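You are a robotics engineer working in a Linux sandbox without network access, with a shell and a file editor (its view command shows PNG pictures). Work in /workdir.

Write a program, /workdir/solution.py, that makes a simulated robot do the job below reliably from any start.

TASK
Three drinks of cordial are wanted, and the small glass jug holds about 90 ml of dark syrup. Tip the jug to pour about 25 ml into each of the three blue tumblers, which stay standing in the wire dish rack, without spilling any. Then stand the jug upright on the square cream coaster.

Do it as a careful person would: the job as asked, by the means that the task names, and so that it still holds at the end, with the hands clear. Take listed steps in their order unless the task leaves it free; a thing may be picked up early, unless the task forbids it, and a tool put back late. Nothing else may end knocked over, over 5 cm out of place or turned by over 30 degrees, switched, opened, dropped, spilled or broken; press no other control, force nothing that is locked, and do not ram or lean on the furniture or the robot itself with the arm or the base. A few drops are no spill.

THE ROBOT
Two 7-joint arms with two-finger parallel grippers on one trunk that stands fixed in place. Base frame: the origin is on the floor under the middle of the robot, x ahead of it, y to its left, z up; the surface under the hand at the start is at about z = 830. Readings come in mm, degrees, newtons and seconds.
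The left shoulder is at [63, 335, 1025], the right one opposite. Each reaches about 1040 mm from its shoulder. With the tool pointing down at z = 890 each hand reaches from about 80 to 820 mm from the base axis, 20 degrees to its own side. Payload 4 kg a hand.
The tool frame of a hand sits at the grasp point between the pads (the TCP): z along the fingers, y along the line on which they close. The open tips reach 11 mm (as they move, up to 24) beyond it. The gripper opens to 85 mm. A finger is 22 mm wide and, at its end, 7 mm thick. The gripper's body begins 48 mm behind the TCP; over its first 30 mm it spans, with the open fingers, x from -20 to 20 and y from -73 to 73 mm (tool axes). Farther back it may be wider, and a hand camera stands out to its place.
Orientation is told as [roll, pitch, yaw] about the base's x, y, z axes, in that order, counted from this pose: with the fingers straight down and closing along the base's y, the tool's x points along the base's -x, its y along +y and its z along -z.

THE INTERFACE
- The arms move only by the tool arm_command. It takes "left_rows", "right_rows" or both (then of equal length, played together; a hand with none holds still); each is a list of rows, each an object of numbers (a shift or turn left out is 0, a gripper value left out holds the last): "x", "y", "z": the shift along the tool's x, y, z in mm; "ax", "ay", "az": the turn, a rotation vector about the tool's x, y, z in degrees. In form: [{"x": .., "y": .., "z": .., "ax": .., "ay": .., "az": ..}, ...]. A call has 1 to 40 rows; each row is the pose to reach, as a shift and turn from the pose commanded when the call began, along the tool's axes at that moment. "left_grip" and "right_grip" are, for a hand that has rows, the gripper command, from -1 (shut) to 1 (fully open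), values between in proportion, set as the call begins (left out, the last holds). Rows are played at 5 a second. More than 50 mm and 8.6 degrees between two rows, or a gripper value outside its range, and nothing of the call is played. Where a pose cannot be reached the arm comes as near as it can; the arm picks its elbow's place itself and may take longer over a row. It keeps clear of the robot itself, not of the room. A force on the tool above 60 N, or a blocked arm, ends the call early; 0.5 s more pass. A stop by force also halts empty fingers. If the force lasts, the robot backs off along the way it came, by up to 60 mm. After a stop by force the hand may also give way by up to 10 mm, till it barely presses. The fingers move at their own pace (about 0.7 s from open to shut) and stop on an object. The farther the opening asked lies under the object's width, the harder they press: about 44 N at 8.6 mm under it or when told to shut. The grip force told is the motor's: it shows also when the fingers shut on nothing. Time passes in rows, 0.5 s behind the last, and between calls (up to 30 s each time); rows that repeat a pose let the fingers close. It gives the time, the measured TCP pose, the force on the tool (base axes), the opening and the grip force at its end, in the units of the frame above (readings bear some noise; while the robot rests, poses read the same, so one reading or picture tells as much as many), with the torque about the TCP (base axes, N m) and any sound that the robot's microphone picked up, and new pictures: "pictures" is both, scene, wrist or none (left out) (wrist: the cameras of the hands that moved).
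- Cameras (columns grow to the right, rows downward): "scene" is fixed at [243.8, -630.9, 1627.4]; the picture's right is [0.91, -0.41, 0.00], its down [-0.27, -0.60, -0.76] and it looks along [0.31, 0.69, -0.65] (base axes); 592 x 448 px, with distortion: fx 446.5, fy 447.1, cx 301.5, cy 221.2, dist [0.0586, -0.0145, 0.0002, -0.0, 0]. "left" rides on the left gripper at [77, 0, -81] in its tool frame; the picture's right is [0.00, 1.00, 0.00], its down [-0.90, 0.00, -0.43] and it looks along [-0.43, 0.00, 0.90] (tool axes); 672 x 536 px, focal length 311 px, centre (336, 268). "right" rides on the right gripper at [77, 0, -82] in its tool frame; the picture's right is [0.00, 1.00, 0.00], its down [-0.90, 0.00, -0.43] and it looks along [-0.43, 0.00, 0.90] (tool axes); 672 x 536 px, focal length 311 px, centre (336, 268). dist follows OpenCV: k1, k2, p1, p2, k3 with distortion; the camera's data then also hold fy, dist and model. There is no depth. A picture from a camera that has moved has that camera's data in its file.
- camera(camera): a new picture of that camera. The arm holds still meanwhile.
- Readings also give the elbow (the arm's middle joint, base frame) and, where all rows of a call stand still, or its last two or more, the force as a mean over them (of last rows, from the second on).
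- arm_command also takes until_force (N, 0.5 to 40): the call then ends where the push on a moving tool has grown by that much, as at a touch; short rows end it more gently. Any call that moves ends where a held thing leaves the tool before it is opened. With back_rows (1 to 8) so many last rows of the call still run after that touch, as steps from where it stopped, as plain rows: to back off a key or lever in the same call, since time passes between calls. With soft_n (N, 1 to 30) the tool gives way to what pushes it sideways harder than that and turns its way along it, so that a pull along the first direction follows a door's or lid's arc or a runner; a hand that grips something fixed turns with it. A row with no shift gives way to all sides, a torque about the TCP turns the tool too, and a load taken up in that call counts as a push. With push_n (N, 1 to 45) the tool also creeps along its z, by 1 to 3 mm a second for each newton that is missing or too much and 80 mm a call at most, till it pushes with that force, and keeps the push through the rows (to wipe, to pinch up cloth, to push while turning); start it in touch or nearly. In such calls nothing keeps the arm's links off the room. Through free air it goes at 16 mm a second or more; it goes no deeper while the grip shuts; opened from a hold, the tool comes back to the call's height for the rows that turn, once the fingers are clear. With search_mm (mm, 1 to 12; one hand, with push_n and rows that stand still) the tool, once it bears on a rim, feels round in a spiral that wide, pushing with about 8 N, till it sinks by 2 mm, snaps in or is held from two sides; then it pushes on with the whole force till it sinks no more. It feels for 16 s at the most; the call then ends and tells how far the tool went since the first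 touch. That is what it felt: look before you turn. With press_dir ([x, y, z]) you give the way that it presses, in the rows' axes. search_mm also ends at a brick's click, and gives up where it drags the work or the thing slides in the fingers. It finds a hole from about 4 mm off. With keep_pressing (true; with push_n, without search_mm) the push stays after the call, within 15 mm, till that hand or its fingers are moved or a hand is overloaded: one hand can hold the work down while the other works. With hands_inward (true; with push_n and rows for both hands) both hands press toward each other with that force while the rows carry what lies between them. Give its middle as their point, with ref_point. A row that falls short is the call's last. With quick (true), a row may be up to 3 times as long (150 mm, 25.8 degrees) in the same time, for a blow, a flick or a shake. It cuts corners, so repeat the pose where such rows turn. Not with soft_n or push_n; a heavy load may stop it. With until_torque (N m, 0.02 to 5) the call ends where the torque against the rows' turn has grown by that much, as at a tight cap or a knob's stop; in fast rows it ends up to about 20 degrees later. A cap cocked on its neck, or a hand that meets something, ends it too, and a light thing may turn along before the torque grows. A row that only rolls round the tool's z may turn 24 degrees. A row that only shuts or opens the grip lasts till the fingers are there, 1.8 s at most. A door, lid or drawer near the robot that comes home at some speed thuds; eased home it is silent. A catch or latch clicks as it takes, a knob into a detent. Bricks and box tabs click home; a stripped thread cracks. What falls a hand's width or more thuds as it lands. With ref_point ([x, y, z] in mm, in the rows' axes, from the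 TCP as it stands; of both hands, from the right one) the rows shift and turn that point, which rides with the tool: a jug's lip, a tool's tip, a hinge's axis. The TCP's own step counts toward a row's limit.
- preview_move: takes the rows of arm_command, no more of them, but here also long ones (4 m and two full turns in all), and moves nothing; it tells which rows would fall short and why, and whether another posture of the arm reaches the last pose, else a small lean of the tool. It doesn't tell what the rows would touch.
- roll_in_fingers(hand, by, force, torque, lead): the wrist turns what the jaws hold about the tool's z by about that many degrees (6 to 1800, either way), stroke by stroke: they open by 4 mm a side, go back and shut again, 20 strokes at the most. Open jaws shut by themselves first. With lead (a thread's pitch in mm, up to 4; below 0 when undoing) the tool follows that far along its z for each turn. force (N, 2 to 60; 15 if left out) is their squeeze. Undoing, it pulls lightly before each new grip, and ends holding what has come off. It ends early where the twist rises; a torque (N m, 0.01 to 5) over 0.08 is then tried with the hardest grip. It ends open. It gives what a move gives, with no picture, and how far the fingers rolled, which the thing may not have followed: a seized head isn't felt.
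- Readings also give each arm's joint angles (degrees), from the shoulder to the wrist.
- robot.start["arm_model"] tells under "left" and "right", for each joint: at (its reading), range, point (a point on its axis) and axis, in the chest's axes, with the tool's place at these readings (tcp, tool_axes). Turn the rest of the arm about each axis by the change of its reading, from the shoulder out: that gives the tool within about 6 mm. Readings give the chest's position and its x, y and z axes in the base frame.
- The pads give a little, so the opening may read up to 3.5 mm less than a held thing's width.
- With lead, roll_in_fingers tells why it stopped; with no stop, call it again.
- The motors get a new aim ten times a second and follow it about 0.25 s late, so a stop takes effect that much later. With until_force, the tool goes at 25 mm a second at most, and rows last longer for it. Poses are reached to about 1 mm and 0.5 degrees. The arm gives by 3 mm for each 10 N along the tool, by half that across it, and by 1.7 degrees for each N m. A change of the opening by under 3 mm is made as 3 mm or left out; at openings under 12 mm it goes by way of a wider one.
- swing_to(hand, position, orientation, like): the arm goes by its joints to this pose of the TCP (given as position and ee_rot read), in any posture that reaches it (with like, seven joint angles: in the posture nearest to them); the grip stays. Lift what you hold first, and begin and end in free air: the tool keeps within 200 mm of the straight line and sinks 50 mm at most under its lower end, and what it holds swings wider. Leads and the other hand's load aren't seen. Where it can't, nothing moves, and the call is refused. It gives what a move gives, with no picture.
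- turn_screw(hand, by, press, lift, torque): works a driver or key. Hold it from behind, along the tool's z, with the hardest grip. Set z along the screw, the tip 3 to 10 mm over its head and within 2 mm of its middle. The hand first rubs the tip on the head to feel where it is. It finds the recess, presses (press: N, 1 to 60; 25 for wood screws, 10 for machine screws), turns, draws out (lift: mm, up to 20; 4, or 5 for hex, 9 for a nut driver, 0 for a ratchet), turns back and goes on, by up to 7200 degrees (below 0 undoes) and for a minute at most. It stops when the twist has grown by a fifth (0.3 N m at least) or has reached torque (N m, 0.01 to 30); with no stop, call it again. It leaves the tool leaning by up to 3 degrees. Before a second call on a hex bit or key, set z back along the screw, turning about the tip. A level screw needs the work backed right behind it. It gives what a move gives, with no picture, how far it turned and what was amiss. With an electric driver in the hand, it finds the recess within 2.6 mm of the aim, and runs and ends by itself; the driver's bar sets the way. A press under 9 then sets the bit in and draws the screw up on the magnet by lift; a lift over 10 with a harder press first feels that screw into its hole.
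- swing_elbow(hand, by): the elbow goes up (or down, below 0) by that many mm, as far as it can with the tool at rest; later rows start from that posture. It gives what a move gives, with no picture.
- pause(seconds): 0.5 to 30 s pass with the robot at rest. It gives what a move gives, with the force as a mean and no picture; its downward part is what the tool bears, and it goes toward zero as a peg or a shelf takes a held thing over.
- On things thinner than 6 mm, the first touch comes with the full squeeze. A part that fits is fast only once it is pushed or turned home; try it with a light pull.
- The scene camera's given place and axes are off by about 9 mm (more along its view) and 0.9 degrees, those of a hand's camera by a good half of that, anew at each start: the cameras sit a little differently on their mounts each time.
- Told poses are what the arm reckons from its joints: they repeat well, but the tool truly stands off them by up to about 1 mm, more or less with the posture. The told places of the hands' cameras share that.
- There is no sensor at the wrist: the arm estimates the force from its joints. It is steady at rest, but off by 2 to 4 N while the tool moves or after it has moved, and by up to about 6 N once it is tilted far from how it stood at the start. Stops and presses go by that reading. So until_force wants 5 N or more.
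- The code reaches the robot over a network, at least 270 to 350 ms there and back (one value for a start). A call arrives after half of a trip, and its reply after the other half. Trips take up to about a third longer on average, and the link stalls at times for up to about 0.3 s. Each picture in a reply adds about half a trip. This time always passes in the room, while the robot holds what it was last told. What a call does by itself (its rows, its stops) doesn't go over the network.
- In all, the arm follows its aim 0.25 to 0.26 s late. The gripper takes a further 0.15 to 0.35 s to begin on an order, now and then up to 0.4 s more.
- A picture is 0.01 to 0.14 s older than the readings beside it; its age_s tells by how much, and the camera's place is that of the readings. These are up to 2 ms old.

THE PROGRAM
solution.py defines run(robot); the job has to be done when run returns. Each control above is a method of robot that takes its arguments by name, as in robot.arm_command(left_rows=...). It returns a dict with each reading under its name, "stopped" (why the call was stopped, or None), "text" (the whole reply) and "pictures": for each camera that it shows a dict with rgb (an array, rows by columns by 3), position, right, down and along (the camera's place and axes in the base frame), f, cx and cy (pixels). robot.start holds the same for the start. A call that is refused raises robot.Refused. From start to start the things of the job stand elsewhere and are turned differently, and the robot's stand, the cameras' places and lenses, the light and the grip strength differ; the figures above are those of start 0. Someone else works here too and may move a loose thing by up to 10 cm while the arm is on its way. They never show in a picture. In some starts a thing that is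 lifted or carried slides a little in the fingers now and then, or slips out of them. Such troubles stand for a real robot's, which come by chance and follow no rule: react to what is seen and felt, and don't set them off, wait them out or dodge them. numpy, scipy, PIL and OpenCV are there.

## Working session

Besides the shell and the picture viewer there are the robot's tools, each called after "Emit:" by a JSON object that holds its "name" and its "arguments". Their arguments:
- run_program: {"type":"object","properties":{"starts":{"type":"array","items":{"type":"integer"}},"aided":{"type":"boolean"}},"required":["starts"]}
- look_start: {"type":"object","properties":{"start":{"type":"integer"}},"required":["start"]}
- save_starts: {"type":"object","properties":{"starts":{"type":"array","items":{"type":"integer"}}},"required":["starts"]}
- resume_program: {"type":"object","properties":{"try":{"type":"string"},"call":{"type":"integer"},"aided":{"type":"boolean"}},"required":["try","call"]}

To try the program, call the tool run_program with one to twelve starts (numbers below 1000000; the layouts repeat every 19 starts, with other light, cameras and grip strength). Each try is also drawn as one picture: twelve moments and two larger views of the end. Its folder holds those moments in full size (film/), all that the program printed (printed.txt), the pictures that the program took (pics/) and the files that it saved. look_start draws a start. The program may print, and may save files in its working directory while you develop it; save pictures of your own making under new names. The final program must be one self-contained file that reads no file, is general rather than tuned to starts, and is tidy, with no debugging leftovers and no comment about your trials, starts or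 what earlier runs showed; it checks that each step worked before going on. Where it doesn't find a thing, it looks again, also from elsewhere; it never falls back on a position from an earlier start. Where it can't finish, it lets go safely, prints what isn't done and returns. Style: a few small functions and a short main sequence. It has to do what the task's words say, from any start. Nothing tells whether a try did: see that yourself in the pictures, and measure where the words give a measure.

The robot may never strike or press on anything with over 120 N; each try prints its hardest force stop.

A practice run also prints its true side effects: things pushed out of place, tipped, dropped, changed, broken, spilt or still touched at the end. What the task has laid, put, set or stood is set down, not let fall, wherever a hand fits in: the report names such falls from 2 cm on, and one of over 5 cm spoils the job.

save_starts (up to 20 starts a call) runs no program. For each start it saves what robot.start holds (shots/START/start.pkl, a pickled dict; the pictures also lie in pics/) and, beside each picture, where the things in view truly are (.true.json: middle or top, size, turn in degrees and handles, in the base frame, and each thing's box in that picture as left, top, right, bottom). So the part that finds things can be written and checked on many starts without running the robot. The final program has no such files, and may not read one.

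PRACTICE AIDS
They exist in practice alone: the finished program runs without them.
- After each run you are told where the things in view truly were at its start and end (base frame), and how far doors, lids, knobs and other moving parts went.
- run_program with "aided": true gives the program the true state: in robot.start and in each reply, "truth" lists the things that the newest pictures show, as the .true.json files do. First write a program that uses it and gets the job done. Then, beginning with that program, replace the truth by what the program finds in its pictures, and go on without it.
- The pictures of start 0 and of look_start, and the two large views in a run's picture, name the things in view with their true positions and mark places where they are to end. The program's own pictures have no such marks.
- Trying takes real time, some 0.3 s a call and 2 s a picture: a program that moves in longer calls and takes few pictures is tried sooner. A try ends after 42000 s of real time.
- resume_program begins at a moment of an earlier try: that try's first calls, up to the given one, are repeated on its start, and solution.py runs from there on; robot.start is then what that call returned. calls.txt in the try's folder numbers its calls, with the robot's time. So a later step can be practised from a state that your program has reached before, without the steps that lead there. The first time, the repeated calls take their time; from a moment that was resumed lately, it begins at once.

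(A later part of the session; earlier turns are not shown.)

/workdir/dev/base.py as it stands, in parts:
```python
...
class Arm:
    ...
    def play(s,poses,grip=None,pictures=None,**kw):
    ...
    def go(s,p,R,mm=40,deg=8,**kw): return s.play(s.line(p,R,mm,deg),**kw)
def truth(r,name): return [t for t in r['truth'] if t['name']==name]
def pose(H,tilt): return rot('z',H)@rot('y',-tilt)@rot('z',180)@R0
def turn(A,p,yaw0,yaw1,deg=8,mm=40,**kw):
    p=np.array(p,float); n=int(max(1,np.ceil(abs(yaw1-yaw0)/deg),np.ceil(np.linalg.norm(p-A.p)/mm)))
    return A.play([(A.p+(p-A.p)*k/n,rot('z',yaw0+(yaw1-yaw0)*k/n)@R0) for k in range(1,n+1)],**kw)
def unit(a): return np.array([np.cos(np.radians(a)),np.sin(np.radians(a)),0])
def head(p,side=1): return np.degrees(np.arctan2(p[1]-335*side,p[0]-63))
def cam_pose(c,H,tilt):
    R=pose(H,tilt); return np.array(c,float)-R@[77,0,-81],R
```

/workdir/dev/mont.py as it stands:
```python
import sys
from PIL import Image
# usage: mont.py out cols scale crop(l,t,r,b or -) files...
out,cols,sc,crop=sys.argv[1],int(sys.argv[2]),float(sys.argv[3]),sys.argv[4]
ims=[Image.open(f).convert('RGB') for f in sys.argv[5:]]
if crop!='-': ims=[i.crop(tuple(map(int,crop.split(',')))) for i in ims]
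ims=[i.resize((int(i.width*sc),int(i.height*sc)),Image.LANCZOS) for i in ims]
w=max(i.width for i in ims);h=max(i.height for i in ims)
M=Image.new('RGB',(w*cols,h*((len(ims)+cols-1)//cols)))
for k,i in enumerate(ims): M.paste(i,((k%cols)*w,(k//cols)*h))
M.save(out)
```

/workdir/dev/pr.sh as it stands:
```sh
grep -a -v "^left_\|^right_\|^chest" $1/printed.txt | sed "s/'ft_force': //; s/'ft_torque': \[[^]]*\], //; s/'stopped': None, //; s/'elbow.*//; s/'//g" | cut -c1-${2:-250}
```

View /workdir/pics/a.png

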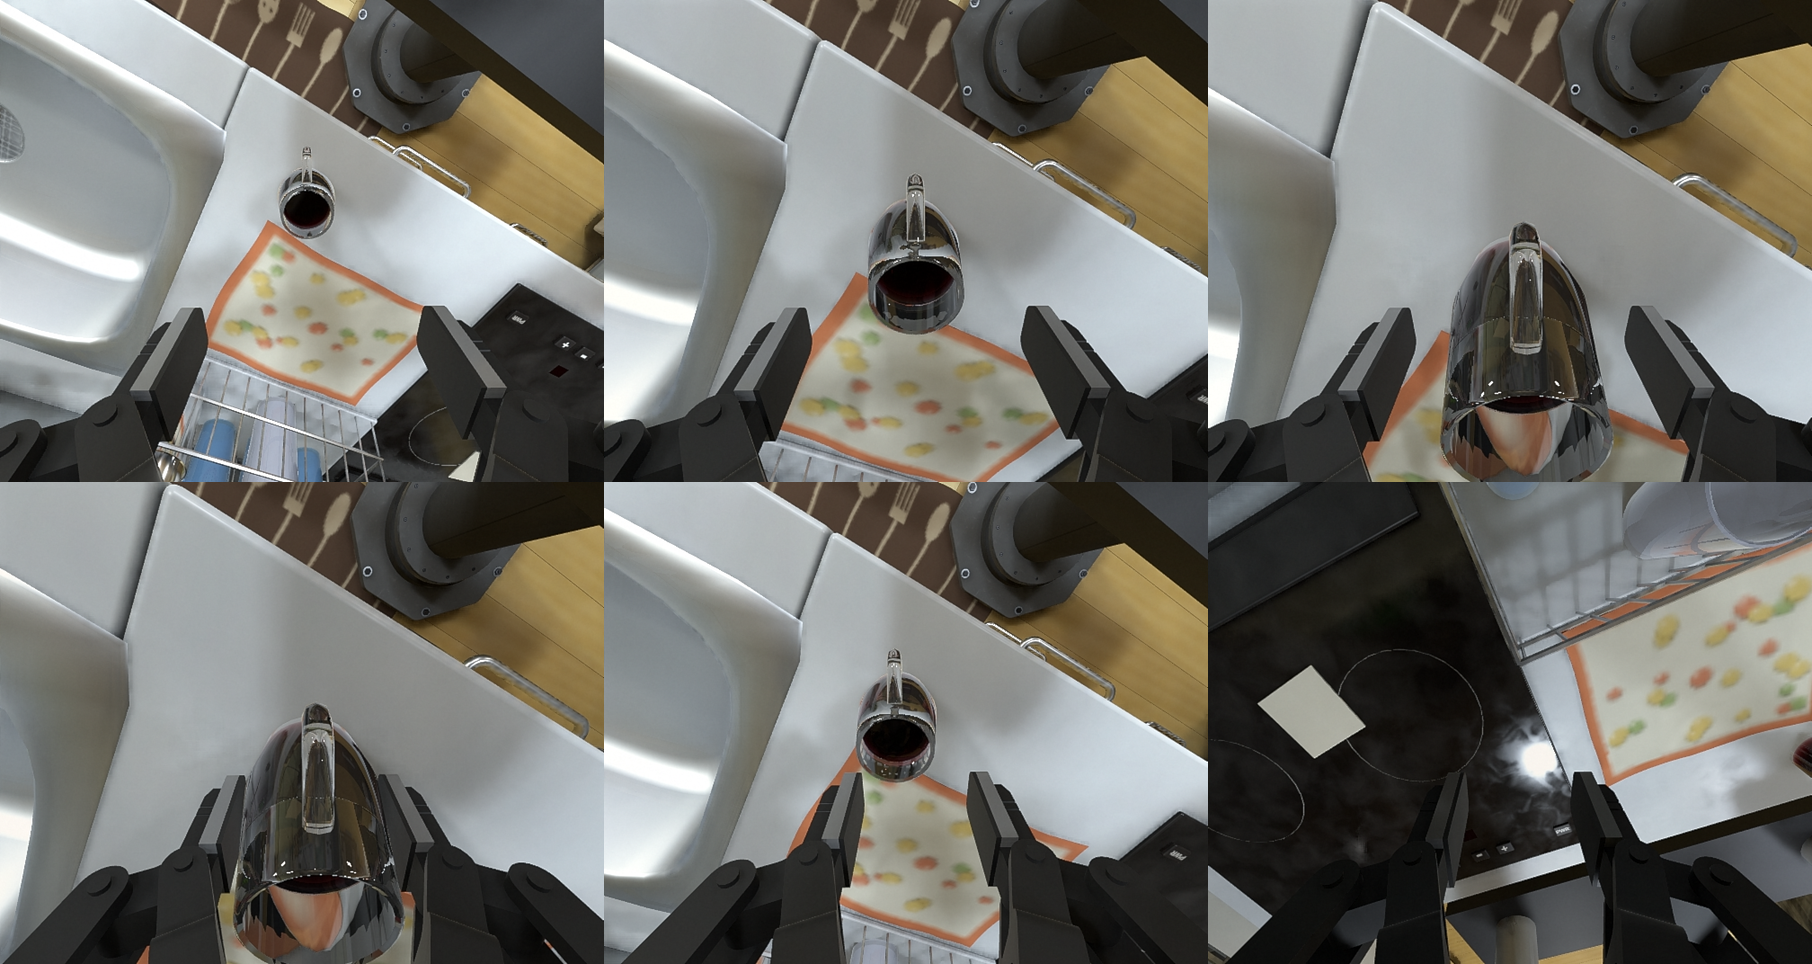

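```bash
cd /workdir; cat > dev/e4.py <<'E'
def run(robot):
    A=Arm(robot,'right'); L=Arm(robot,'left')
    turn(A,[420,-520,1200],0,-150)
    r=robot.start; yaw0=0
    for depth in (32,32,40,22):
        j=truth(r,'syrup jug')[0]; phi=j['yaw']+90; c=np.array(j['centre'])-11.5*unit(phi)
        h=head(c); yaw=180+h-((h-phi+180)%360-180)
        print('DEPTH',depth,j['centre'],j['yaw'])
        turn(L,[c[0],c[1],980],yaw0,yaw); yaw0=yaw
        L.go([c[0],c[1],910-depth],L.R,mm=20)
        L.play([(L.p,L.R)]*7,grip=0.05)
        r=L.go([c[0],c[1],910-depth+15],L.R,mm=5,pictures='wrist'); print([(t['centre'],t['tilt']) for t in truth(r,'syrup jug')])
        if not r['stopped']:
            r=L.go([c[0],c[1],1000],L.R,mm=15,pictures='wrist'); print([(t['centre'],t['tilt']) for t in truth(r,'syrup jug')])
        if not r['stopped']:
            r=L.go([c[0],c[1],910-depth+1],L.R,mm=15)
        L.play([(L.p,L.R)]*5,grip=1)
        r=L.go([c[0],c[1],980],L.R,mm=20,pictures='wrist')
E
cat dev/base.py dev/e4.py > solution.py
```

```text
(no output)
```

Emit:
{"name": "run_program", "arguments": {"starts": [0,3], "aided": true}}

```text
start 0: the program ran to its end; ended at 74 s after 33 calls; force stops 0; side effects: none; picture: runs/005_start0/film.png
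truly, at the start (base frame, mm): syrup jug middle [380.0, -215.0, 870.0], turned 119.0 degrees; plastic tumbler middle [808.0, 20.0, 913.0], turned 0.0 degrees; plastic tumbler middle [808.0, -60.0, 913.0], turned 0.0 degrees; plastic tumbler middle [808.0, -140.0, 913.0], turned 0.0 degrees; pulp coaster middle [689.0, 324.0, 837.0], turned -172.0 degrees; induction hob power button middle [405.0, 115.0, 838.0], slid to -0.0 (shut 0.0, open 2.0); induction hob right up button middle [405.0, 205.0, 838.0], slid to -0.0 (shut 0.0, open 2.0); induction hob right down button middle [405.0, 245.0, 838.0], slid to -0.0 (shut 0.0, open 2.0); induction hob right zone button middle [405.0, 295.0, 838.0], slid to -0.0 (shut 0.0, open 2.0); dish cloth middle [554.0, -102.0, 831.0], its own corners [[445.0, 37.0, 831.0], [441.0, -230.0, 831.0], [655.0, -237.0, 831.0], [659.0, 30.0, 832.0]], 100% lying open
truly, at the end (base frame, mm): syrup jug middle [383.0, -218.0, 870.0], turned 119.0 degrees; plastic tumbler middle [808.0, -60.0, 913.0], turned 0.0 degrees; plastic tumbler middle [808.0, -140.0, 913.0], turned 0.0 degrees; dish cloth middle [554.0, -102.0, 831.0], its own corners [[445.0, 37.0, 831.0], [441.0, -230.0, 831.0], [655.0, -237.0, 831.0], [659.0, 30.0, 832.0]], 100% lying open; chopstick drawer middle [491.0, -60.0, 710.0], slid to 0.0 (shut 0.0, open 351.0); induction hob power button middle [405.0, 115.0, 838.0], slid to -0.0 (shut 0.0, open 2.0); chopstick pot middle [718.0, -80.0, 903.0], turned 0.0 degrees; steel cup middle [748.0, -220.0, 888.0], turned 0.0 degrees; dish rack middle [768.0, -100.0, 892.0], turned -90.0 degrees; kitchen tap middle [800.0, -572.0, 986.0], turned to -0.0 degrees (shut 0.0, open 28.0)
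truly, parts that move: induction hob power button slides from 0 (shut) to 2 (open) mm: -0 at the start, -0 to -0 on the way, -0 at the end; induction hob right up button slides from 0 (shut) to 2 (open) mm: -0 at the start, -0 to -0 on the way, -0 at the end; induction hob right down button slides from 0 (shut) to 2 (open) mm: -0 at the start, -0 to -0 on the way, -0 at the end; induction hob right zone button slides from 0 (shut) to 2 (open) mm: -0 at the start, -0 to -0 on the way, -0 at the end; kitchen tap turns from 0 (shut) to 28 (open) degrees: -0 at the start, -0 to -0 on the way, -0 at the end; chopstick drawer slides from 0 (shut) to 351 (open) mm: 0 at the start, 0 to 0 on the way, 0 at the end; bowl drawer slides from 0 (shut) to 351 (open) mm: 0 at the start, 0 to 0 on the way, 0 at the end
, 2.3, 74.4, 91.3], 'elbow': [245.0, 52.1, 1281.0], "left joints allow a turn about the tool's z of": [100.0, -290.0]}
left err 0.6 0.2 {'stopped': None, 'clock': 63.4, 'position': [393.3, -212.4, 888.6], 'ee_rot': [-0.1, 0.0, 29.2], 'ft_force': [-1.0, 1.6, 3.6], 'mean force': [-1.48, 1.57, 2.56], 'ft_torque': [-0.22, -0.06, 0.22], 'opening': 53.7, 'finger_force': 43.4, 'joint angles': [57.2, 52.5, -2.8, 53.0, 2.3, 74.5, 91.3], 'elbow': [245.1, 52.9, 1281.0], "left joints allow a turn about the tool's z of": [100.0, -290.0]}
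left err 0.6 0.2 {'stopped': None, 'clock': 64.8, 'position': [393.5, -212.4, 902.6], 'ee_rot': [0.0, 0.0, 29.2], 'ft_force': [-0.3, -0.1, -1.0], 'ft_torque': [0.07, -0.08, 0.03], 'opening': 53.7, 'finger_force': 42.9, 'joint angles': [57.2, 51.9, -2.9, 51.6, 2.4, 76.5, 91.3], 'elbow': [243.9, 55.0, 1285.1], "left joints allow a turn about the tool's z of": [100.0, -290.0]}
[([383.0, -218.0, 884.0], 0)]
left err 0.7 0.2 {'stopped': None, 'clock': 67.2, 'position': [393.1, -213.0, 999.7], 'ee_rot': [0.0, 0.0, 29.2], 'ft_force': [0.2, -0.5, -2.3], 'ft_torque': [0.15, 0.12, 0.05], 'opening': 53.7, 'finger_force': 43.3, 'joint angles': [57.3, 50.2, -3.5, 37.2, 2.7, 92.6, 91.4], 'elbow': [239.0, 61.0, 1294.0], "left joints allow a turn about the tool's z of": [90.0, -280.0]}
[([383.0, -219.0, 981.0], 0)]
left err 0.7 0.2 {'stopped': None, 'clock': 69.7, 'position': [393.5, -212.6, 888.5], 'ee_rot': [-0.1, 0.0, 29.2], 'ft_force': [0.4, 1.0, -0.5], 'ft_torque': [-0.12, 0.08, 0.18], 'opening': 53.7, 'finger_force': 43.2, 'joint angles': [56.6, 52.5, -4.4, 52.9, 3.6, 74.5, 90.6], 'elbow': [248.0, 53.9, 1280.8], "left joints allow a turn about the tool's z of": [100.0, -290.0]}
left err 0.6 0.2 {'stopped': None, 'clock': 72.1, 'position': [393.6, -212.6, 888.7], 'ee_rot': [-0.1, 0.0, 29.2], 'ft_force': [0.3, 0.9, 0.9], 'mean force': [0.44, 1.07, 0.52], 'ft_torque': [-0.11, 0.1, 0.17], 'opening': 84.7, 'finger_force': 0.1, 'joint angles': [56.6, 52.5, -4.4, 52.9, 3.6, 74.6, 90.6], 'elbow': [248.0, 53.9, 1280.8], "left joints allow a turn about the tool's z of": [100.0, -290.0]}
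left err 0.5 0.2 {'stopped': None, 'clock': 73.9, 'position': [393.5, -212.4, 980.1], 'ee_rot': [-0.1, 0.0, 29.2], 'ft_force': [-2.0, 0.9, 0.0], 'ft_torque': [-0.04, -0.29, 0.05], 'opening': 84.7, 'finger_force': 0.0, 'joint angles': [57.2, 50.1, -3.4, 41.1, 2.6, 88.9, 91.4], 'elbow': [239.3, 62.0, 1294.9], "left joints allow a turn about the tool's z of": [90.0, -280.0]}

start 3: the program ran to its end; ended at 77 s after 33 calls; force stops 0; side effects: none; picture: runs/005_start3/film.png
truly, at the start (base frame, mm): syrup jug middle [303.0, -68.0, 870.0], turned -80.0 degrees; plastic tumbler middle [758.0, 20.0, 913.0], turned 0.0 degrees; plastic tumbler middle [758.0, -60.0, 913.0], turned 0.0 degrees; plastic tumbler middle [758.0, -140.0, 913.0], turned 0.0 degrees; pulp coaster middle [575.0, 229.0, 837.0], turned 154.0 degrees; induction hob power button middle [355.0, 115.0, 838.0], slid to -0.0 (shut 0.0, open 2.0); induction hob right up button middle [355.0, 205.0, 838.0], slid to -0.0 (shut 0.0, open 2.0); induction hob right down button middle [355.0, 245.0, 838.0], slid to -0.0 (shut 0.0, open 2.0); induction hob right zone button middle [355.0, 295.0, 838.0], slid to -0.0 (shut 0.0, open 2.0); dish cloth middle [504.0, -102.0, 831.0], its own corners [[395.0, 37.0, 831.0], [391.0, -230.0, 831.0], [605.0, -237.0, 831.0], [609.0, 30.0, 832.0]], 100% lying open; skimmer middle [748.0, -170.0, 1369.0], turned -90.0 degrees; wooden spatula middle [752.0, -279.0, 1331.0], turned -90.0 degrees; chopstick pot middle [668.0, -80.0, 903.0], turned 0.0 degrees
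truly, at the end (base frame, mm): syrup jug middle [300.0, -50.0, 870.0], turned -79.0 degrees; plastic tumbler middle [758.0, 20.0, 913.0], turned 0.0 degrees; plastic tumbler middle [758.0, -60.0, 913.0], turned 0.0 degrees; plastic tumbler middle [758.0, -140.0, 913.0], turned 0.0 degrees; pulp coaster middle [575.0, 229.0, 837.0], turned 154.0 degrees; induction hob power button middle [355.0, 115.0, 838.0], slid to -0.0 (shut 0.0, open 2.0); dish cloth middle [504.0, -102.0, 831.0], its own corners [[395.0, 37.0, 831.0], [391.0, -230.0, 831.0], [605.0, -237.0, 831.0], [609.0, 30.0, 832.0]], 100% lying open; induction hob right up button middle [355.0, 205.0, 838.0], slid to -0.0 (shut 0.0, open 2.0); induction hob right down button middle [355.0, 245.0, 838.0], slid to -0.0 (shut 0.0, open 2.0); induction hob right zone button middle [355.0, 295.0, 838.0], slid to -0.0 (shut 0.0, open 2.0); chopstick pot middle [668.0, -80.0, 903.0], turned 0.0 degrees; wooden spatula middle [752.0, -279.0, 1331.0], turned -90.0 degrees
truly, parts that move: induction hob power button slides from 0 (shut) to 2 (open) mm: -0 at the start, -0 to -0 on the way, -0 at the end; induction hob right up button slides from 0 (shut) to 2 (open) mm: -0 at the start, -0 to -0 on the way, -0 at the end; induction hob right down button slides from 0 (shut) to 2 (open) mm: -0 at the start, -0 to -0 on the way, -0 at the end; induction hob right zone button slides from 0 (shut) to 2 (open) mm: -0 at the start, -0 to -0 on the way, -0 at the end; chopstick drawer slides from 0 (shut) to 351 (open) mm: 0 at the start, 0 to 0 on the way, 0 at the end; bowl drawer slides from 0 (shut) to 351 (open) mm: 0 at the start, 0 to 0 on the way, 0 at the end
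.0, 1394.0], "left joints allow a turn about the tool's z of": [300.0, -140.0]}
left err 0.1 0.3 {'stopped': None, 'clock': 66.4, 'position': [288.6, -52.2, 888.1], 'ee_rot': [0.2, -0.2, -169.2], 'ft_force': [-0.4, 1.4, 1.8], 'mean force': [-0.22, 1.18, 1.47], 'ft_torque': [-0.43, 0.15, 0.12], 'opening': 53.4, 'finger_force': 34.0, 'joint angles': [65.3, 28.4, 9.5, 100.8, -6.1, 51.2, -63.9], 'elbow': [149.0, 150.1, 1395.0], "left joints allow a turn about the tool's z of": [300.0, -140.0]}
left err 0.3 0.3 {'stopped': None, 'clock': 67.8, 'position': [288.5, -52.4, 903.0], 'ee_rot': [0.2, -0.2, -169.2], 'ft_force': [-0.2, 0.4, -3.2], 'ft_torque': [-0.11, 0.18, -0.02], 'opening': 53.4, 'finger_force': 33.8, 'joint angles': [65.5, 27.1, 9.7, 99.6, -5.8, 53.6, -64.3], 'elbow': [144.9, 157.0, 1399.1], "left joints allow a turn about the tool's z of": [300.0, -140.0]}
[([300.0, -50.0, 885.0], 0)]
left err 0.5 0.3 {'stopped': None, 'clock': 70.2, 'position': [288.6, -52.6, 1000.2], 'ee_rot': [0.2, -0.2, -169.2], 'ft_force': [-0.3, 0.8, -3.2], 'ft_torque': [-0.25, 0.28, -0.03], 'opening': 53.4, 'finger_force': 33.4, 'joint angles': [65.8, 20.8, 10.0, 89.6, -4.0, 69.9, -65.9], 'elbow': [126.9, 195.0, 1418.1], "left joints allow a turn about the tool's z of": [300.0, -140.0]}
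[([300.0, -50.0, 982.0], 0)]
left err 0.2 0.4 {'stopped': None, 'clock': 72.8, 'position': [288.9, -52.1, 888.9], 'ee_rot': [0.1, -0.3, -169.2], 'ft_force': [-1.2, 1.0, -1.4], 'ft_torque': [-0.21, -0.04, 0.15], 'opening': 53.4, 'finger_force': 33.3, 'joint angles': [66.5, 28.4, 11.2, 100.7, -7.1, 51.5, -63.0], 'elbow': [144.9, 148.2, 1393.9], "left joints allow a turn about the tool's z of": [300.0, -140.0]}
left err 0.2 0.3 {'stopped': None, 'clock': 75.2, 'position': [288.8, -52.2, 889.2], 'ee_rot': [0.1, -0.2, -169.2], 'ft_force': [-1.1, -0.4, -1.2], 'mean force': [-1.19, -0.14, -1.21], 'ft_torque': [-0.03, 0.04, 0.03], 'opening': 85.0, 'finger_force': 0.0, 'joint angles': [66.5, 28.4, 11.2, 100.7, -7.1, 51.6, -63.0], 'elbow': [144.9, 148.2, 1393.9], "left joints allow a turn about the tool's z of": [300.0, -140.0]}
left err 0.9 0.3 {'stopped': None, 'clock': 77.0, 'position': [288.2, -52.7, 980.6], 'ee_rot': [0.2, -0.2, -169.2], 'ft_force': [-1.0, -2.5, -1.6], 'ft_torque': [0.31, 0.18, -0.09], 'opening': 85.0, 'finger_force': 0.0, 'joint angles': [67.1, 21.9, 11.7, 91.9, -5.0, 66.6, -65.0], 'elbow': [125.9, 187.1, 1415.0], "left joints allow a turn about the tool's z of": [300.0, -140.0]}
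```

```bash
cd /workdir; for s in 0 3; do echo == $s; bash dev/pr.sh runs/005_start$s | sed 's/joint angles.*//; s/ee_rot: \[[^]]*\], //; s/mean force: \[[^]]*\], //; s/left err//' | grep -v "opening: 8[45]" | cut -c1-150; done
```

```text
== 0
DEPTH 32 [380.0, -215.0, 870.0] 119.0
 0.5 0.3 {clock: 12.3, position: [389.8, -209.2, 878.3], [0.0, 0.9, 2.4], opening: 56.1, finger_force: 44.0, 
 0.9 0.3 {clock: 13.7, position: [390.4, -209.0, 893.7], [-0.9, 0.7, -1.4], opening: 56.1, finger_force: 43.7, 
[([380.0, -215.0, 885.0], 0)]
 0.6 0.2 {clock: 16.3, position: [390.1, -209.1, 999.5], [-0.7, 1.1, -2.6], opening: 56.1, finger_force: 43.8, 
[([380.0, -215.0, 992.0], 0)]
 0.7 0.2 {clock: 19.1, position: [390.6, -209.5, 878.5], [-0.9, 0.2, -2.1], opening: 56.1, finger_force: 43.9, 
DEPTH 32 [382.0, -218.0, 870.0] 119.0
 0.8 0.3 {clock: 29.2, position: [392.6, -211.9, 877.8], [-1.5, 1.3, -0.1], opening: 56.1, finger_force: 43.3, 
 0.9 0.2 {clock: 30.6, position: [392.2, -211.6, 893.3], [-1.5, 1.3, -3.4], opening: 56.1, finger_force: 43.7, 
[([382.0, -218.0, 885.0], 0)]
 0.8 0.2 {clock: 33.2, position: [392.1, -212.5, 999.2], [-0.4, 0.4, -1.7], opening: 56.1, finger_force: 43.6, 
[([382.0, -219.0, 991.0], 0)]
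 1.0 0.2 {clock: 35.9, position: [392.6, -211.9, 878.3], [-0.8, 0.9, -1.4], opening: 56.1, finger_force: 44.0, 
DEPTH 40 [383.0, -218.0, 870.0] 119.0
 0.6 0.2 {clock: 46.3, position: [393.4, -212.9, 870.2], [-0.2, -1.1, 0.5], opening: 55.8, finger_force: 42.4, 
 0.2 0.2 {clock: 47.7, position: [393.0, -212.6, 884.9], [-0.7, -0.8, -2.3], opening: 55.8, finger_force: 43.0, 
[([383.0, -218.0, 885.0], 0)]
 0.4 0.2 {clock: 50.3, position: [392.7, -212.3, 1000.2], [-0.5, -0.6, -1.5], opening: 55.8, finger_force: 43.0, 
[([382.0, -218.0, 1000.0], 0)]
 0.7 0.2 {clock: 53.0, position: [393.5, -212.4, 870.5], [-0.8, 1.9, -0.3], opening: 55.8, finger_force: 42.9, 
DEPTH 22 [383.0, -218.0, 870.0] 119.0
 0.6 0.2 {clock: 63.4, position: [393.3, -212.4, 888.6], [-1.0, 1.6, 3.6], opening: 53.7, finger_force: 43.4, 
 0.6 0.2 {clock: 64.8, position: [393.5, -212.4, 902.6], [-0.3, -0.1, -1.0], opening: 53.7, finger_force: 42.9, 
[([383.0, -218.0, 884.0], 0)]
 0.7 0.2 {clock: 67.2, position: [393.1, -213.0, 999.7], [0.2, -0.5, -2.3], opening: 53.7, finger_force: 43.3, 
[([383.0, -219.0, 981.0], 0)]
 0.7 0.2 {clock: 69.7, position: [393.5, -212.6, 888.5], [0.4, 1.0, -0.5], opening: 53.7, finger_force: 43.2, 
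== 3
DEPTH 32 [303.0, -68.0, 870.0] -80.0
 0.2 0.4 {clock: 14.9, position: [291.6, -70.1, 877.8], [-0.8, 0.1, -0.8], opening: 56.2, finger_force: 42.0, 
 0.5 0.2 {clock: 16.4, position: [291.6, -70.5, 893.1], [-1.3, -0.8, -3.3], opening: 56.2, finger_force: 40.8, 
[([302.0, -68.0, 885.0], 0)]
 0.8 0.2 {clock: 18.9, position: [291.5, -69.7, 1000.7], [0.2, -1.3, -5.2], opening: 56.2, finger_force: 41.7, 
[([303.0, -67.0, 993.0], 0)]
 0.3 0.3 {clock: 21.7, position: [291.7, -69.9, 879.3], [-0.1, -0.6, -1.6], opening: 56.2, finger_force: 41.3, 
DEPTH 32 [300.0, -50.0, 870.0] -79.0
 0.4 0.4 {clock: 32.2, position: [288.8, -52.2, 878.4], [0.7, -0.4, 0.3], opening: 56.2, finger_force: 42.0, 
 0.3 0.3 {clock: 33.6, position: [288.4, -52.1, 893.0], [0.5, 0.3, -4.0], opening: 56.2, finger_force: 42.1, 
[([300.0, -50.0, 885.0], 0)]
 0.6 0.3 {clock: 36.2, position: [288.6, -51.9, 1000.5], [0.3, 1.6, -4.2], opening: 56.2, finger_force: 41.5, 
[([300.0, -50.0, 992.0], 0)]
 0.5 0.4 {clock: 38.9, position: [288.5, -52.5, 878.6], [-0.3, -0.5, -2.4], opening: 56.2, finger_force: 41.9, 
DEPTH 40 [300.0, -50.0, 870.0] -79.0
 0.8 0.3 {clock: 49.4, position: [288.2, -52.7, 870.4], [0.4, -0.7, 1.3], opening: 55.8, finger_force: 41.1, 
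 0.4 0.3 {clock: 50.8, position: [288.9, -52.3, 885.3], [-1.1, -0.1, -4.0], opening: 55.8, finger_force: 41.3, 
[([300.0, -50.0, 885.0], 0)]
 0.8 0.4 {clock: 53.4, position: [288.9, -52.7, 1000.6], [0.0, -0.1, -2.4], opening: 55.8, finger_force: 41.3, 
[([300.0, -50.0, 1000.0], 0)]
 0.7 0.3 {clock: 56.1, position: [288.4, -51.9, 870.5], [-1.4, -1.0, -1.9], opening: 55.8, finger_force: 41.6, 
DEPTH 22 [300.0, -50.0, 870.0] -79.0
 0.1 0.3 {clock: 66.4, position: [288.6, -52.2, 888.1], [-0.4, 1.4, 1.8], opening: 53.4, finger_force: 34.0, 
 0.3 0.3 {clock: 67.8, position: [288.5, -52.4, 903.0], [-0.2, 0.4, -3.2], opening: 53.4, finger_force: 33.8, 
[([300.0, -50.0, 885.0], 0)]
 0.5 0.3 {clock: 70.2, position: [288.6, -52.6, 1000.2], [-0.3, 0.8, -3.2], opening: 53.4, finger_force: 33.4, 
[([300.0, -50.0, 982.0], 0)]
 0.2 0.4 {clock: 72.8, position: [288.9, -52.1, 888.9], [-1.2, 1.0, -1.4], opening: 53.4, finger_force: 33.3, 
```

```bash
cd /workdir; for s in 0 3; do echo == $s; bash dev/pr.sh runs/005_start$s | sed 's/joint angles.*//; s/left err//' | sed -n 9,13p | cut -c1-200; done; sed -n 1,200p runs/004_start0/printed.txt | grep -a -A22 "STOP" | cut -c1-200 | grep -v right_; cd runs/005_start3/pics; ls; python3 ../../../dev/mont.py /workdir/pics/a.png 3 0.9 - $(ls *_left.png | sed -n 2,7p)
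```

```text
== 0
[([380.0, -215.0, 992.0], 0)]
 0.7 0.2 {clock: 19.1, position: [390.6, -209.5, 878.5], ee_rot: [-0.1, 0.0, 29.2], [-0.9, 0.2, -2.1], opening: 56.1, finger_force: 43.9, 
 0.6 0.2 {clock: 21.3, position: [390.6, -209.3, 879.2], ee_rot: [-0.1, 0.0, 29.2], [-0.8, 0.1, -0.1], mean force: [-0.96, 0.14, -0.56], opening: 85.3, finger_force: 0.1, 
 0.4 0.2 {clock: 23.3, position: [390.4, -209.6, 980.1], ee_rot: [-0.1, 0.0, 29.2], [-0.4, 0.7, 0.0], opening: 85.3, finger_force: 0.1, 
DEPTH 32 [382.0, -218.0, 870.0] 119.0
== 3
[([303.0, -67.0, 993.0], 0)]
 0.3 0.3 {clock: 21.7, position: [291.7, -69.9, 879.3], ee_rot: [-0.1, -0.2, -170.2], [-0.1, -0.6, -1.6], opening: 56.2, finger_force: 41.3, 
 0.4 0.2 {clock: 24.1, position: [291.7, -70.0, 878.6], ee_rot: [-0.1, -0.1, -170.2], [0.7, -0.1, -1.2], mean force: [0.59, -0.3, -1.55], opening: 85.0, finger_force: 0.0, 
 0.9 0.2 {clock: 26.1, position: [291.4, -70.1, 980.8], ee_rot: [-0.1, -0.1, -170.2], [1.3, -1.4, -1.3], opening: 85.0, finger_force: 0.1, 
DEPTH 32 [300.0, -50.0, 870.0] -79.0
STOP clock: 17.4
left_position: [390.3, -209.5, 969.2]
left_ee_rot: [0.0, -0.1, 29.1]
left_ft_force: [-0.1, -0.4, 0.0]
left_ft_torque: [0.18, 0.06, 0.11]
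left_opening: 45.2
left_finger_force: 0.2
left_joint angles: [57.1, 49.3, -3.9, 44.5, 3.1, 86.2, 91.0]
left_elbow: [238.0, 65.0, 1298.9]
left joints allow a turn about the tool's z of: [90.0, -290.0]
chest position: [0.0, 0.2, 1024.9]
chest axes: [[1.0, 0.0, 0.0], [0.0, 1.0, 0.0], [0.0, 0.0, 1.0]]
stopped in row 5 (left hand): the held thing left the tool; the commanded pose is now the measured one
left err 1.0 0.2 {'stopped': None, 'clock': 23.7, 'position': [642.2, 91.1, 1062.7], 'ee_rot': [0.2, 0.1, 157.0], 'ft_force': [-0.6, 0.3, 1.0], 'ft_torque': [-0.07, -0.25, 0.05], 'opening': 45.2, 'fin
right err 1.7 0.3 {'stopped': None, 'clock': 26.7, 'position': [479.6, -330.1, 1101.7], 'ee_rot': [-0.2, 0.0, -149.8], 'ft_force': [0.1, 0.0, 0.8], 'ft_torque': [0.13, -0.25, -0.17], 'opening': 85.3, 
000_left.json
000_left.png
000_right.json
000_right.png
000_scene.json
000_scene.png
006_left.json
006_left.png
008_left.json
008_left.png
012_left.json
012_left.png
017_left.json
017_left.png
019_left.json
019_left.png
023_left.json
023_left.png
028_left.json
028_left.png
030_left.json
030_left.png
034_left.json
034_left.png
039_left.json
039_left.png
041_left.json
041_left.png
045_left.json
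045_left.png
```

View /workdir/pics/a.png

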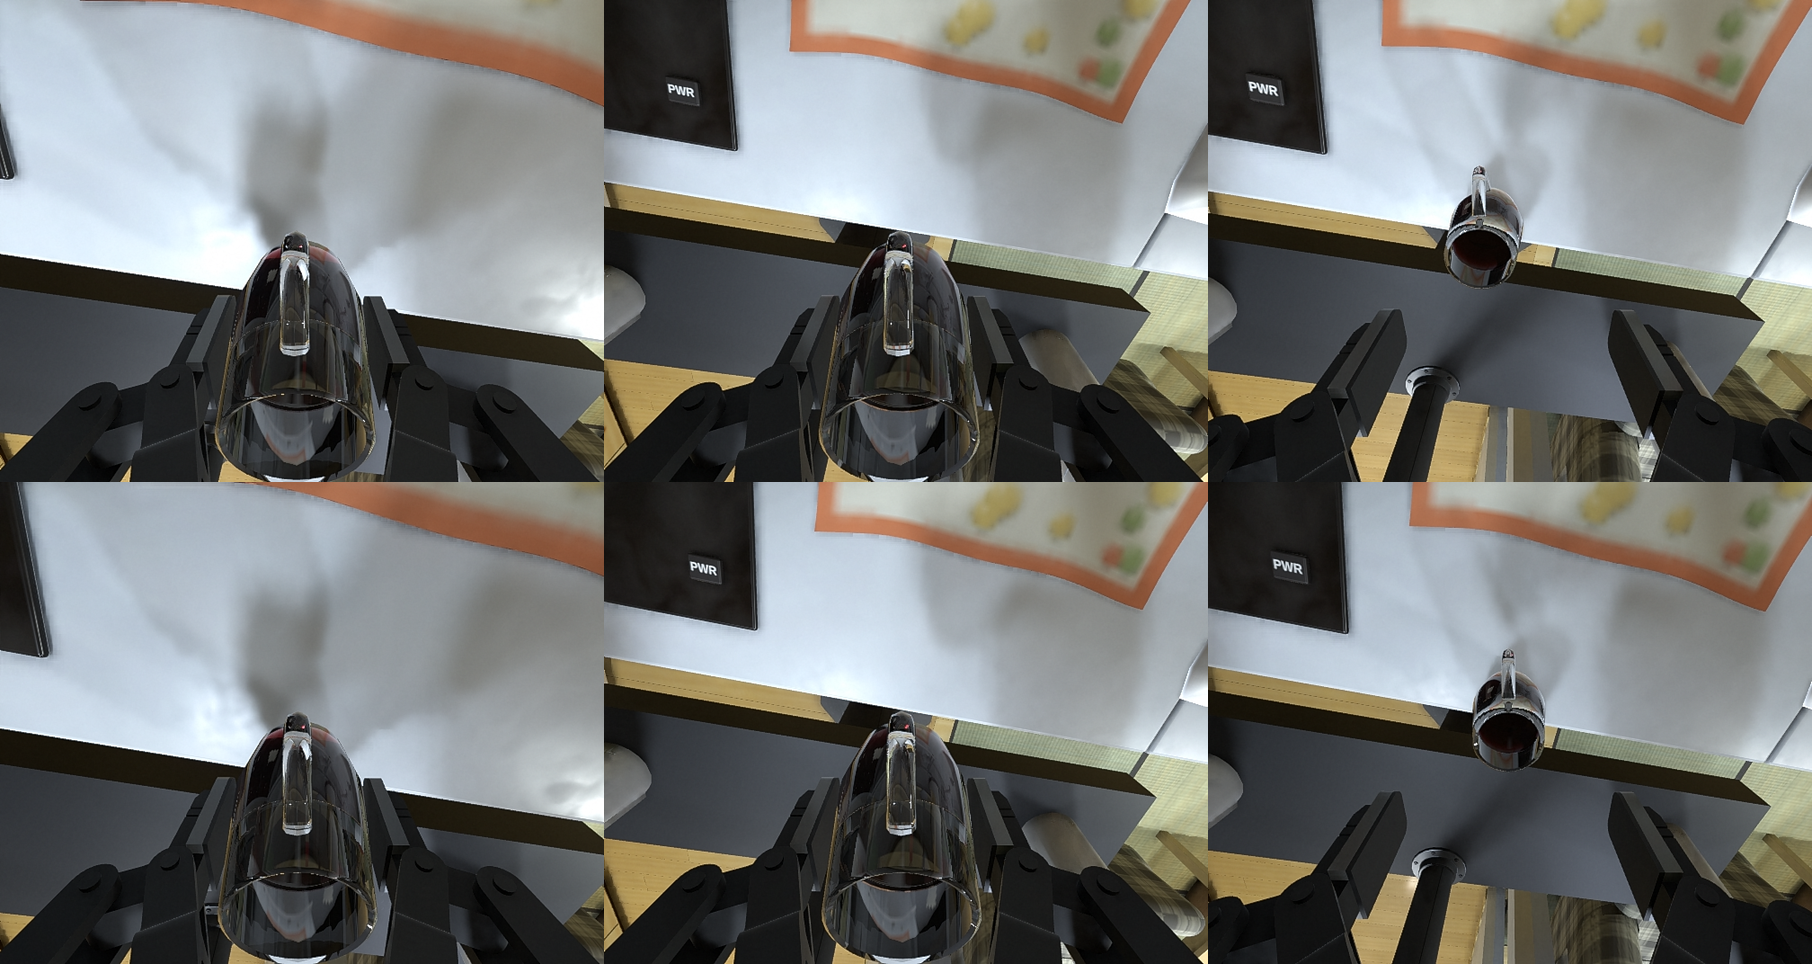

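```bash
cd /workdir; cat >> dev/base.py <<'E'
def pick(robot,L,depth):
    r=robot.start; yaw0=0
    for k in range(3):
        j=truth(r,'syrup jug')[0]; phi=j['yaw']+90; c=np.array(j['centre'])-11.5*unit(phi)
        h=head(c); yaw=180+h-((h-phi+180)%360-180)
        r=turn(L,[c[0],c[1],950],yaw0,yaw,pictures='wrist'); yaw0=yaw
        j=truth(r,'syrup jug')[0]; c=np.array(j['centre'])-11.5*unit(phi)
        L.go([c[0],c[1],950],L.R,mm=20)
        L.go([c[0],c[1],910-depth],L.R,mm=20)
        L.play([(L.p,L.R)]*7,grip=0)
        r=L.go([c[0],c[1],910-depth+15],L.R,mm=5)
        if not r['stopped']: r=L.go([c[0],c[1],1020],L.R,mm=15,pictures='wrist')
        if not r['stopped']: return yaw
        L.play([(L.p,L.R)]*5,grip=1); r=L.go([c[0],c[1],1000],L.R,pictures='wrist')
def jug(r): return [(t['centre'],t['tilt'],t['yaw']) for t in truth(r,'syrup jug')]
E
cat > dev/e3.py <<'E'
def run(robot):
    A=Arm(robot,'right'); L=Arm(robot,'left')
    Ts=sorted([np.array(t['centre']) for t in truth(robot.start,'plastic tumbler')],key=lambda t:-t[1])
    turn(A,[420,-520,1200],0,-150)
    yaw=pick(robot,L,34)
    T=Ts[0]; H=head(T)
    turn(L,T-260*unit(H)+[0,0,150],yaw,180+H,deg=5,mm=20,pictures='wrist')
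    A.go([480,-330,1100],pose(30,0))
    A.go(*cam_pose([T[0]-200,T[1]-250,1090],45,80),pictures='wrist')
    lip=np.array([-22.5,0,-34])
    def at(T,th,hh=45,d=8):
        R=pose(head(T),th); return np.array([T[0],T[1],988+hh])+d*unit(head(T))-R@lip,R
    L.go(*at(T,25,85,-120),mm=15,deg=3,pictures='wrist')
    L.go(*at(T,36,65),mm=15,deg=2,pictures='wrist'); robot.camera(camera='right')
    L.go(*at(T,42,50),mm=10,deg=2,pictures='wrist'); robot.camera(camera='right')
    for th in range(45,64,3):
        r=L.play([at(T,th-2),at(T,th-1),at(T,th),at(T,th)],pictures='wrist'); r=robot.camera(camera='right'); print(th,jug(r))
    for k in range(3):
        robot.pause(seconds=1); robot.camera(camera='right')
    L.go(*at(T,45,50),mm=10,deg=3,pictures='wrist'); r=robot.camera(camera='right'); print(r['text'],truth(r,'syrup jug'),truth(r,'plastic tumbler'))
E
cat dev/base.py dev/e3.py > solution.py
```

```text
(no output)
```

Emit:
{"name": "run_program", "arguments": {"starts": [0], "aided": true}}

```text
start 0: the program ran to its end; ended at 66 s after 37 calls; force stops 1, the hardest at 114 N; side effects: syrup jug tipped; syrup jug is still touched; picture: runs/006_start0/film.png
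truly, at the start (base frame, mm): syrup jug middle [380.0, -215.0, 870.0], turned 119.0 degrees; plastic tumbler middle [808.0, 20.0, 913.0], turned 0.0 degrees; plastic tumbler middle [808.0, -60.0, 913.0], turned 0.0 degrees; plastic tumbler middle [808.0, -140.0, 913.0], turned 0.0 degrees; pulp coaster middle [689.0, 324.0, 837.0], turned -172.0 degrees; induction hob power button middle [405.0, 115.0, 838.0], slid to -0.0 (shut 0.0, open 2.0); induction hob right up button middle [405.0, 205.0, 838.0], slid to -0.0 (shut 0.0, open 2.0); induction hob right down button middle [405.0, 245.0, 838.0], slid to -0.0 (shut 0.0, open 2.0); induction hob right zone button middle [405.0, 295.0, 838.0], slid to -0.0 (shut 0.0, open 2.0); dish cloth middle [554.0, -102.0, 831.0], its own corners [[445.0, 37.0, 831.0], [441.0, -230.0, 831.0], [655.0, -237.0, 831.0], [659.0, 30.0, 832.0]], 100% lying open
truly, at the end (base frame, mm): syrup jug middle [863.0, 1.0, 1032.0], turned -111.0 degrees; plastic tumbler middle [808.0, 20.0, 913.0], turned 0.0 degrees; plastic tumbler middle [808.0, -60.0, 913.0], turned 0.0 degrees; plastic tumbler middle [808.0, -140.0, 913.0], turned 0.0 degrees; pulp coaster middle [689.0, 324.0, 837.0], turned -172.0 degrees; steel cup middle [748.0, -220.0, 888.0], turned 0.0 degrees; chopstick pot middle [718.0, -80.0, 903.0], turned 0.0 degrees; dish rack middle [768.0, -100.0, 892.0], turned -90.0 degrees; dish cloth middle [554.0, -102.0, 831.0], its own corners [[445.0, 37.0, 831.0], [441.0, -230.0, 831.0], [655.0, -237.0, 831.0], [659.0, 30.0, 832.0]], 100% lying open; skimmer middle [798.0, -170.0, 1369.0], turned -90.0 degrees; wooden spatula middle [802.0, -279.0, 1331.0], turned -90.0 degrees; kettle base middle [924.0, -400.0, 943.0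], turned 0.0 degrees; chopstick drawer middle [491.0, -60.0, 710.0], slid to 0.0 (shut 0.0, open 351.0); kettle middle [955.0, -400.0, 1046.0], turned 0.0 degrees; pot brush middle [810.0, -70.0, 1439.0], turned -90.0 degrees; kitchen tap middle [800.0, -572.0, 986.0], turned to -0.0 degrees (shut 0.0, open 28.0)
truly, parts that move: induction hob power button slides from 0 (shut) to 2 (open) mm: -0 at the start, -0 to -0 on the way, -0 at the end; induction hob right up button slides from 0 (shut) to 2 (open) mm: -0 at the start, -0 to -0 on the way, -0 at the end; induction hob right down button slides from 0 (shut) to 2 (open) mm: -0 at the start, -0 to -0 on the way, -0 at the end; induction hob right zone button slides from 0 (shut) to 2 (open) mm: -0 at the start, -0 to -0 on the way, -0 at the end; kitchen tap turns from 0 (shut) to 28 (open) degrees: -0 at the start, -0 to -0 on the way, -0 at the end; chopstick drawer slides from 0 (shut) to 351 (open) mm: 0 at the start, 0 to 0 on the way, 0 at the end; bowl drawer slides from 0 (shut) to 351 (open) mm: 0 at the start, 0 to 0 on the way, 0 at the end
[2.1, -1.0, -0.7], 'ft_torque': [0.17, 0.62, 0.4], 'opening': 55.8, 'finger_force': 43.9, 'joint angles': [26.8, 47.2, 11.5, 61.4, -28.3, 19.4, 21.9], 'elbow': [339.1, 194.9, 1310.0], "left joints allow a turn about the tool's z of": [210.0, -220.0]}
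54 [([863.0, 1.0, 1036.0], 54, -111.0)]
left err 2.5 1.1 {'stopped': None, 'clock': 51.4, 'position': [853.1, 3.5, 1033.2], 'ee_rot': [1.7, 57.1, 158.0], 'ft_force': [2.1, -0.2, -2.0], 'ft_torque': [0.03, 0.36, 0.34], 'opening': 55.8, 'finger_force': 43.5, 'joint angles': [25.0, 46.4, 7.2, 65.1, -29.1, 12.9, 25.2], 'elbow': [339.0, 206.0, 1314.8], "left joints allow a turn about the tool's z of": [220.0, -230.0]}
57 [([863.0, 1.0, 1038.0], 58, -111.0)]
left err 2.6 1.1 {'stopped': None, 'clock': 53.6, 'position': [853.2, 3.6, 1035.3], 'ee_rot': [1.8, 60.1, 158.1], 'ft_force': [1.8, 0.7, -0.3], 'ft_torque': [-0.07, 0.59, 0.24], 'opening': 55.8, 'finger_force': 43.5, 'joint angles': [22.4, 45.9, 1.9, 68.2, -29.2, 6.7, 28.3], 'elbow': [341.0, 220.1, 1318.2], "left joints allow a turn about the tool's z of": [230.0, -240.0]}
60 [([863.0, 1.0, 1041.0], 61, -112.0)]
left err 3.3 1.1 {'stopped': None, 'clock': 55.8, 'position': [852.7, 4.3, 1036.7], 'ee_rot': [2.0, 63.4, 158.3], 'ft_force': [0.2, -0.2, -0.2], 'ft_torque': [0.19, 0.42, 0.4], 'opening': 55.8, 'finger_force': 43.9, 'joint angles': [18.7, 45.9, -5.3, 71.4, -27.9, -0.6, 31.0], 'elbow': [347.0, 238.0, 1317.9], "left joints allow a turn about the tool's z of": [340.0, -280.0]}
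63 [([862.0, 2.0, 1044.0], 64, -112.0)]
left err 2.7 1.2 {'stopped': None, 'clock': 65.3, 'position': [851.4, 3.8, 1029.3], 'ee_rot': [1.5, 45.2, 157.6], 'ft_force': [1.5, -0.8, -0.2], 'ft_torque': [0.31, 0.43, 0.23], 'opening': 55.8, 'finger_force': 44.0, 'joint angles': [29.1, 51.1, 20.7, 48.1, -28.3, 38.9, 15.7], 'elbow': [350.0, 175.0, 1287.1], "left joints allow a turn about the tool's z of": [190.0, -200.0]}
taken [{'name': 'syrup jug', 'centre': [863.0, 1.0, 1033.0], 'size': [56.0, 79.0, 80.0], 'yaw': -111.0, 'tilt': 46, 'foot_top_z': [975.0, 1090.0]}] [{'name': 'plastic tumbler', 'centre': [808.0, 20.0, 913.0], 'size': [72.0, 68.0, 150.0], 'yaw': 0.0, 'tilt': 0, 'foot_top_z': [838.0, 988.0]}, {'name': 'plastic tumbler', 'centre': [808.0, -60.0, 913.0], 'size': [72.0, 68.0, 150.0], 'yaw': 0.0, 'tilt': 0, 'foot_top_z': [838.0, 988.0]}, {'name': 'plastic tumbler', 'centre': [808.0, -140.0, 913.0], 'size': [72.0, 68.0, 150.0], 'yaw': 0.0, 'tilt': 0, 'foot_top_z': [838.0, 988.0]}]
```

```bash
cd /workdir; bash dev/pr.sh runs/006_start0 | sed 's/mean force: \[[^]]*\], //; s/finger_force/ff/; s/joint angles/q/' | sed -n 7,26p | cut -c1-230; grep -a -A20 "STOP" runs/006_start0/printed.txt | grep -a "position\|_rot\|force\|joint a"; ls runs/006_start0/pics | grep png | tr '\n' ' '
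```

```text
left err 0.2 0.1 {clock: 17.2, position: [389.9, -209.3, 1019.9], ee_rot: [-0.1, 0.0, 28.9], [-0.8, 0.0, -1.4], opening: 56.1, ff: 44.0, q: [57.6, 49.3, -2.8, 35.2, 2.2, 95.4, 91.8], 
left err 0.5 0.1 {clock: 23.4, position: [568.4, 121.0, 1063.4], ee_rot: [0.0, -0.1, 157.1], [-0.5, 0.2, -1.5], opening: 56.1, ff: 43.8, q: [33.6, 34.8, 24.2, 56.6, -13.5, 91.1, 9.4], 
right err 1.2 0.2 {clock: 26.3, position: [480.3, -331.1, 1100.4], ee_rot: [0.1, 0.2, -150.0], [0.8, -0.1, 1.1], opening: 85.3, ff: 0.0, q: [19.1, 15.0, 26.5, 80.2, -6.7, 86.2, 37.1], 
right err 0.5 0.2 {clock: 30.6, position: [655.1, -182.6, 1000.3], ee_rot: [0.3, 80.0, -134.5], [0.4, 0.7, 1.6], opening: 85.3, ff: 0.1, q: [-2.7, 40.3, 10.7, 118.7, -120.1, 74.3, 157.6], 
left err 0.4 0.3 {clock: 34.1, position: [729.4, 53.1, 1051.3], ee_rot: [0.2, 24.8, 157.1], [-1.1, -0.5, -1.0], opening: 56.1, ff: 44.1, q: [31.5, 42.4, 23.5, 50.0, -20.1, 65.7, 10.2], 
STOP clock: 36.9
left joints allow a turn about the tools z of: [180.0, -190.0]
stops so far: 1, the hardest at 114 N
stopped in row 9 (left hand): the force on the tool passed its limit at 114 N (the readings are from after the stop); the commanded pose is now the measured one
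left err 2.4 0.9 {clock: 39.6, position: [852.2, 3.8, 1028.2], ee_rot: [1.0, 42.1, 157.2], [0.5, 0.8, -1.6], opening: 56.1, ff: 43.8, q: [27.9, 53.2, 19.7, 41.4, -24.3, 45.8, 11.8], 
left err 3.3 1.1 {clock: 42.6, position: [852.8, 4.4, 1024.0], ee_rot: [1.2, 45.3, 157.3], [1.3, 1.0, -0.5], opening: 56.1, ff: 43.3, q: [28.1, 51.2, 18.0, 48.4, -25.3, 37.7, 14.7], 
45 [([865.0, 0.0, 1029.0], 45, -113.0)]
left err 2.7 1.1 {clock: 44.8, position: [852.8, 3.8, 1026.6], ee_rot: [1.3, 48.1, 157.4], [1.6, 0.3, -1.5], opening: 56.1, ff: 43.4, q: [28.0, 49.6, 16.4, 53.0, -26.2, 31.8, 16.9], 
48 [([865.0, 0.0, 1032.0], 48, -114.0)]
left err 2.5 1.1 {clock: 47.0, position: [852.9, 3.6, 1029.1], ee_rot: [1.4, 51.2, 157.5], [1.8, 0.6, -1.6], opening: 56.1, ff: 43.7, q: [27.5, 48.2, 14.0, 57.6, -27.3, 25.3, 19.6], 
51 [([864.0, -1.0, 1035.0], 51, -114.0)]
left err 2.6 1.1 {clock: 49.2, position: [853.0, 3.5, 1030.4], ee_rot: [1.6, 54.0, 157.9], [2.1, -1.0, -0.7], opening: 55.8, ff: 43.9, q: [26.8, 47.2, 11.5, 61.4, -28.3, 19.4, 21.9], 
54 [([863.0, 1.0, 1036.0], 54, -111.0)]
left err 2.5 1.1 {clock: 51.4, position: [853.1, 3.5, 1033.2], ee_rot: [1.7, 57.1, 158.0], [2.1, -0.2, -2.0], opening: 55.8, ff: 43.5, q: [25.0, 46.4, 7.2, 65.1, -29.1, 12.9, 25.2], 
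57 [([863.0, 1.0, 1038.0], 58, -111.0)]
left_position: [833.7, 2.2, 1047.1]
left_ee_rot: [-1.8, 37.9, 156.3]
left_ft_force: [-0.5, -0.8, -1.7]
left_finger_force: 43.9
left_joint angles: [29.9, 53.4, 23.2, 35.1, -21.4, 55.8, 7.1]
right_position: [655.0, -182.7, 1000.6]
right_ee_rot: [0.4, 80.0, -134.3]
right_ft_force: [0.2, 0.2, 1.2]
right_finger_force: 0.1
right_joint angles: [-2.8, 40.2, 10.8, 118.6, -120.0, 74.3, 157.6]
chest position: [0.0, 0.3, 1024.9]
000_left.png 000_right.png 000_scene.png 002_left.png 009_left.png 010_left.png 013_right.png 015_left.png 016_left.png 018_right.png 019_left.png 020_right.png 021_left.png 023_right.png 024_left.png 025_right.png 026_left.png 027_right.png 028_left.png 030_right.png 031_left.png 032_right.png 033_left.png 034_right.png 035_left.png 037_right.png 039_right.png 041_right.png 044_right.png 045_left.png 046_right.png 
```

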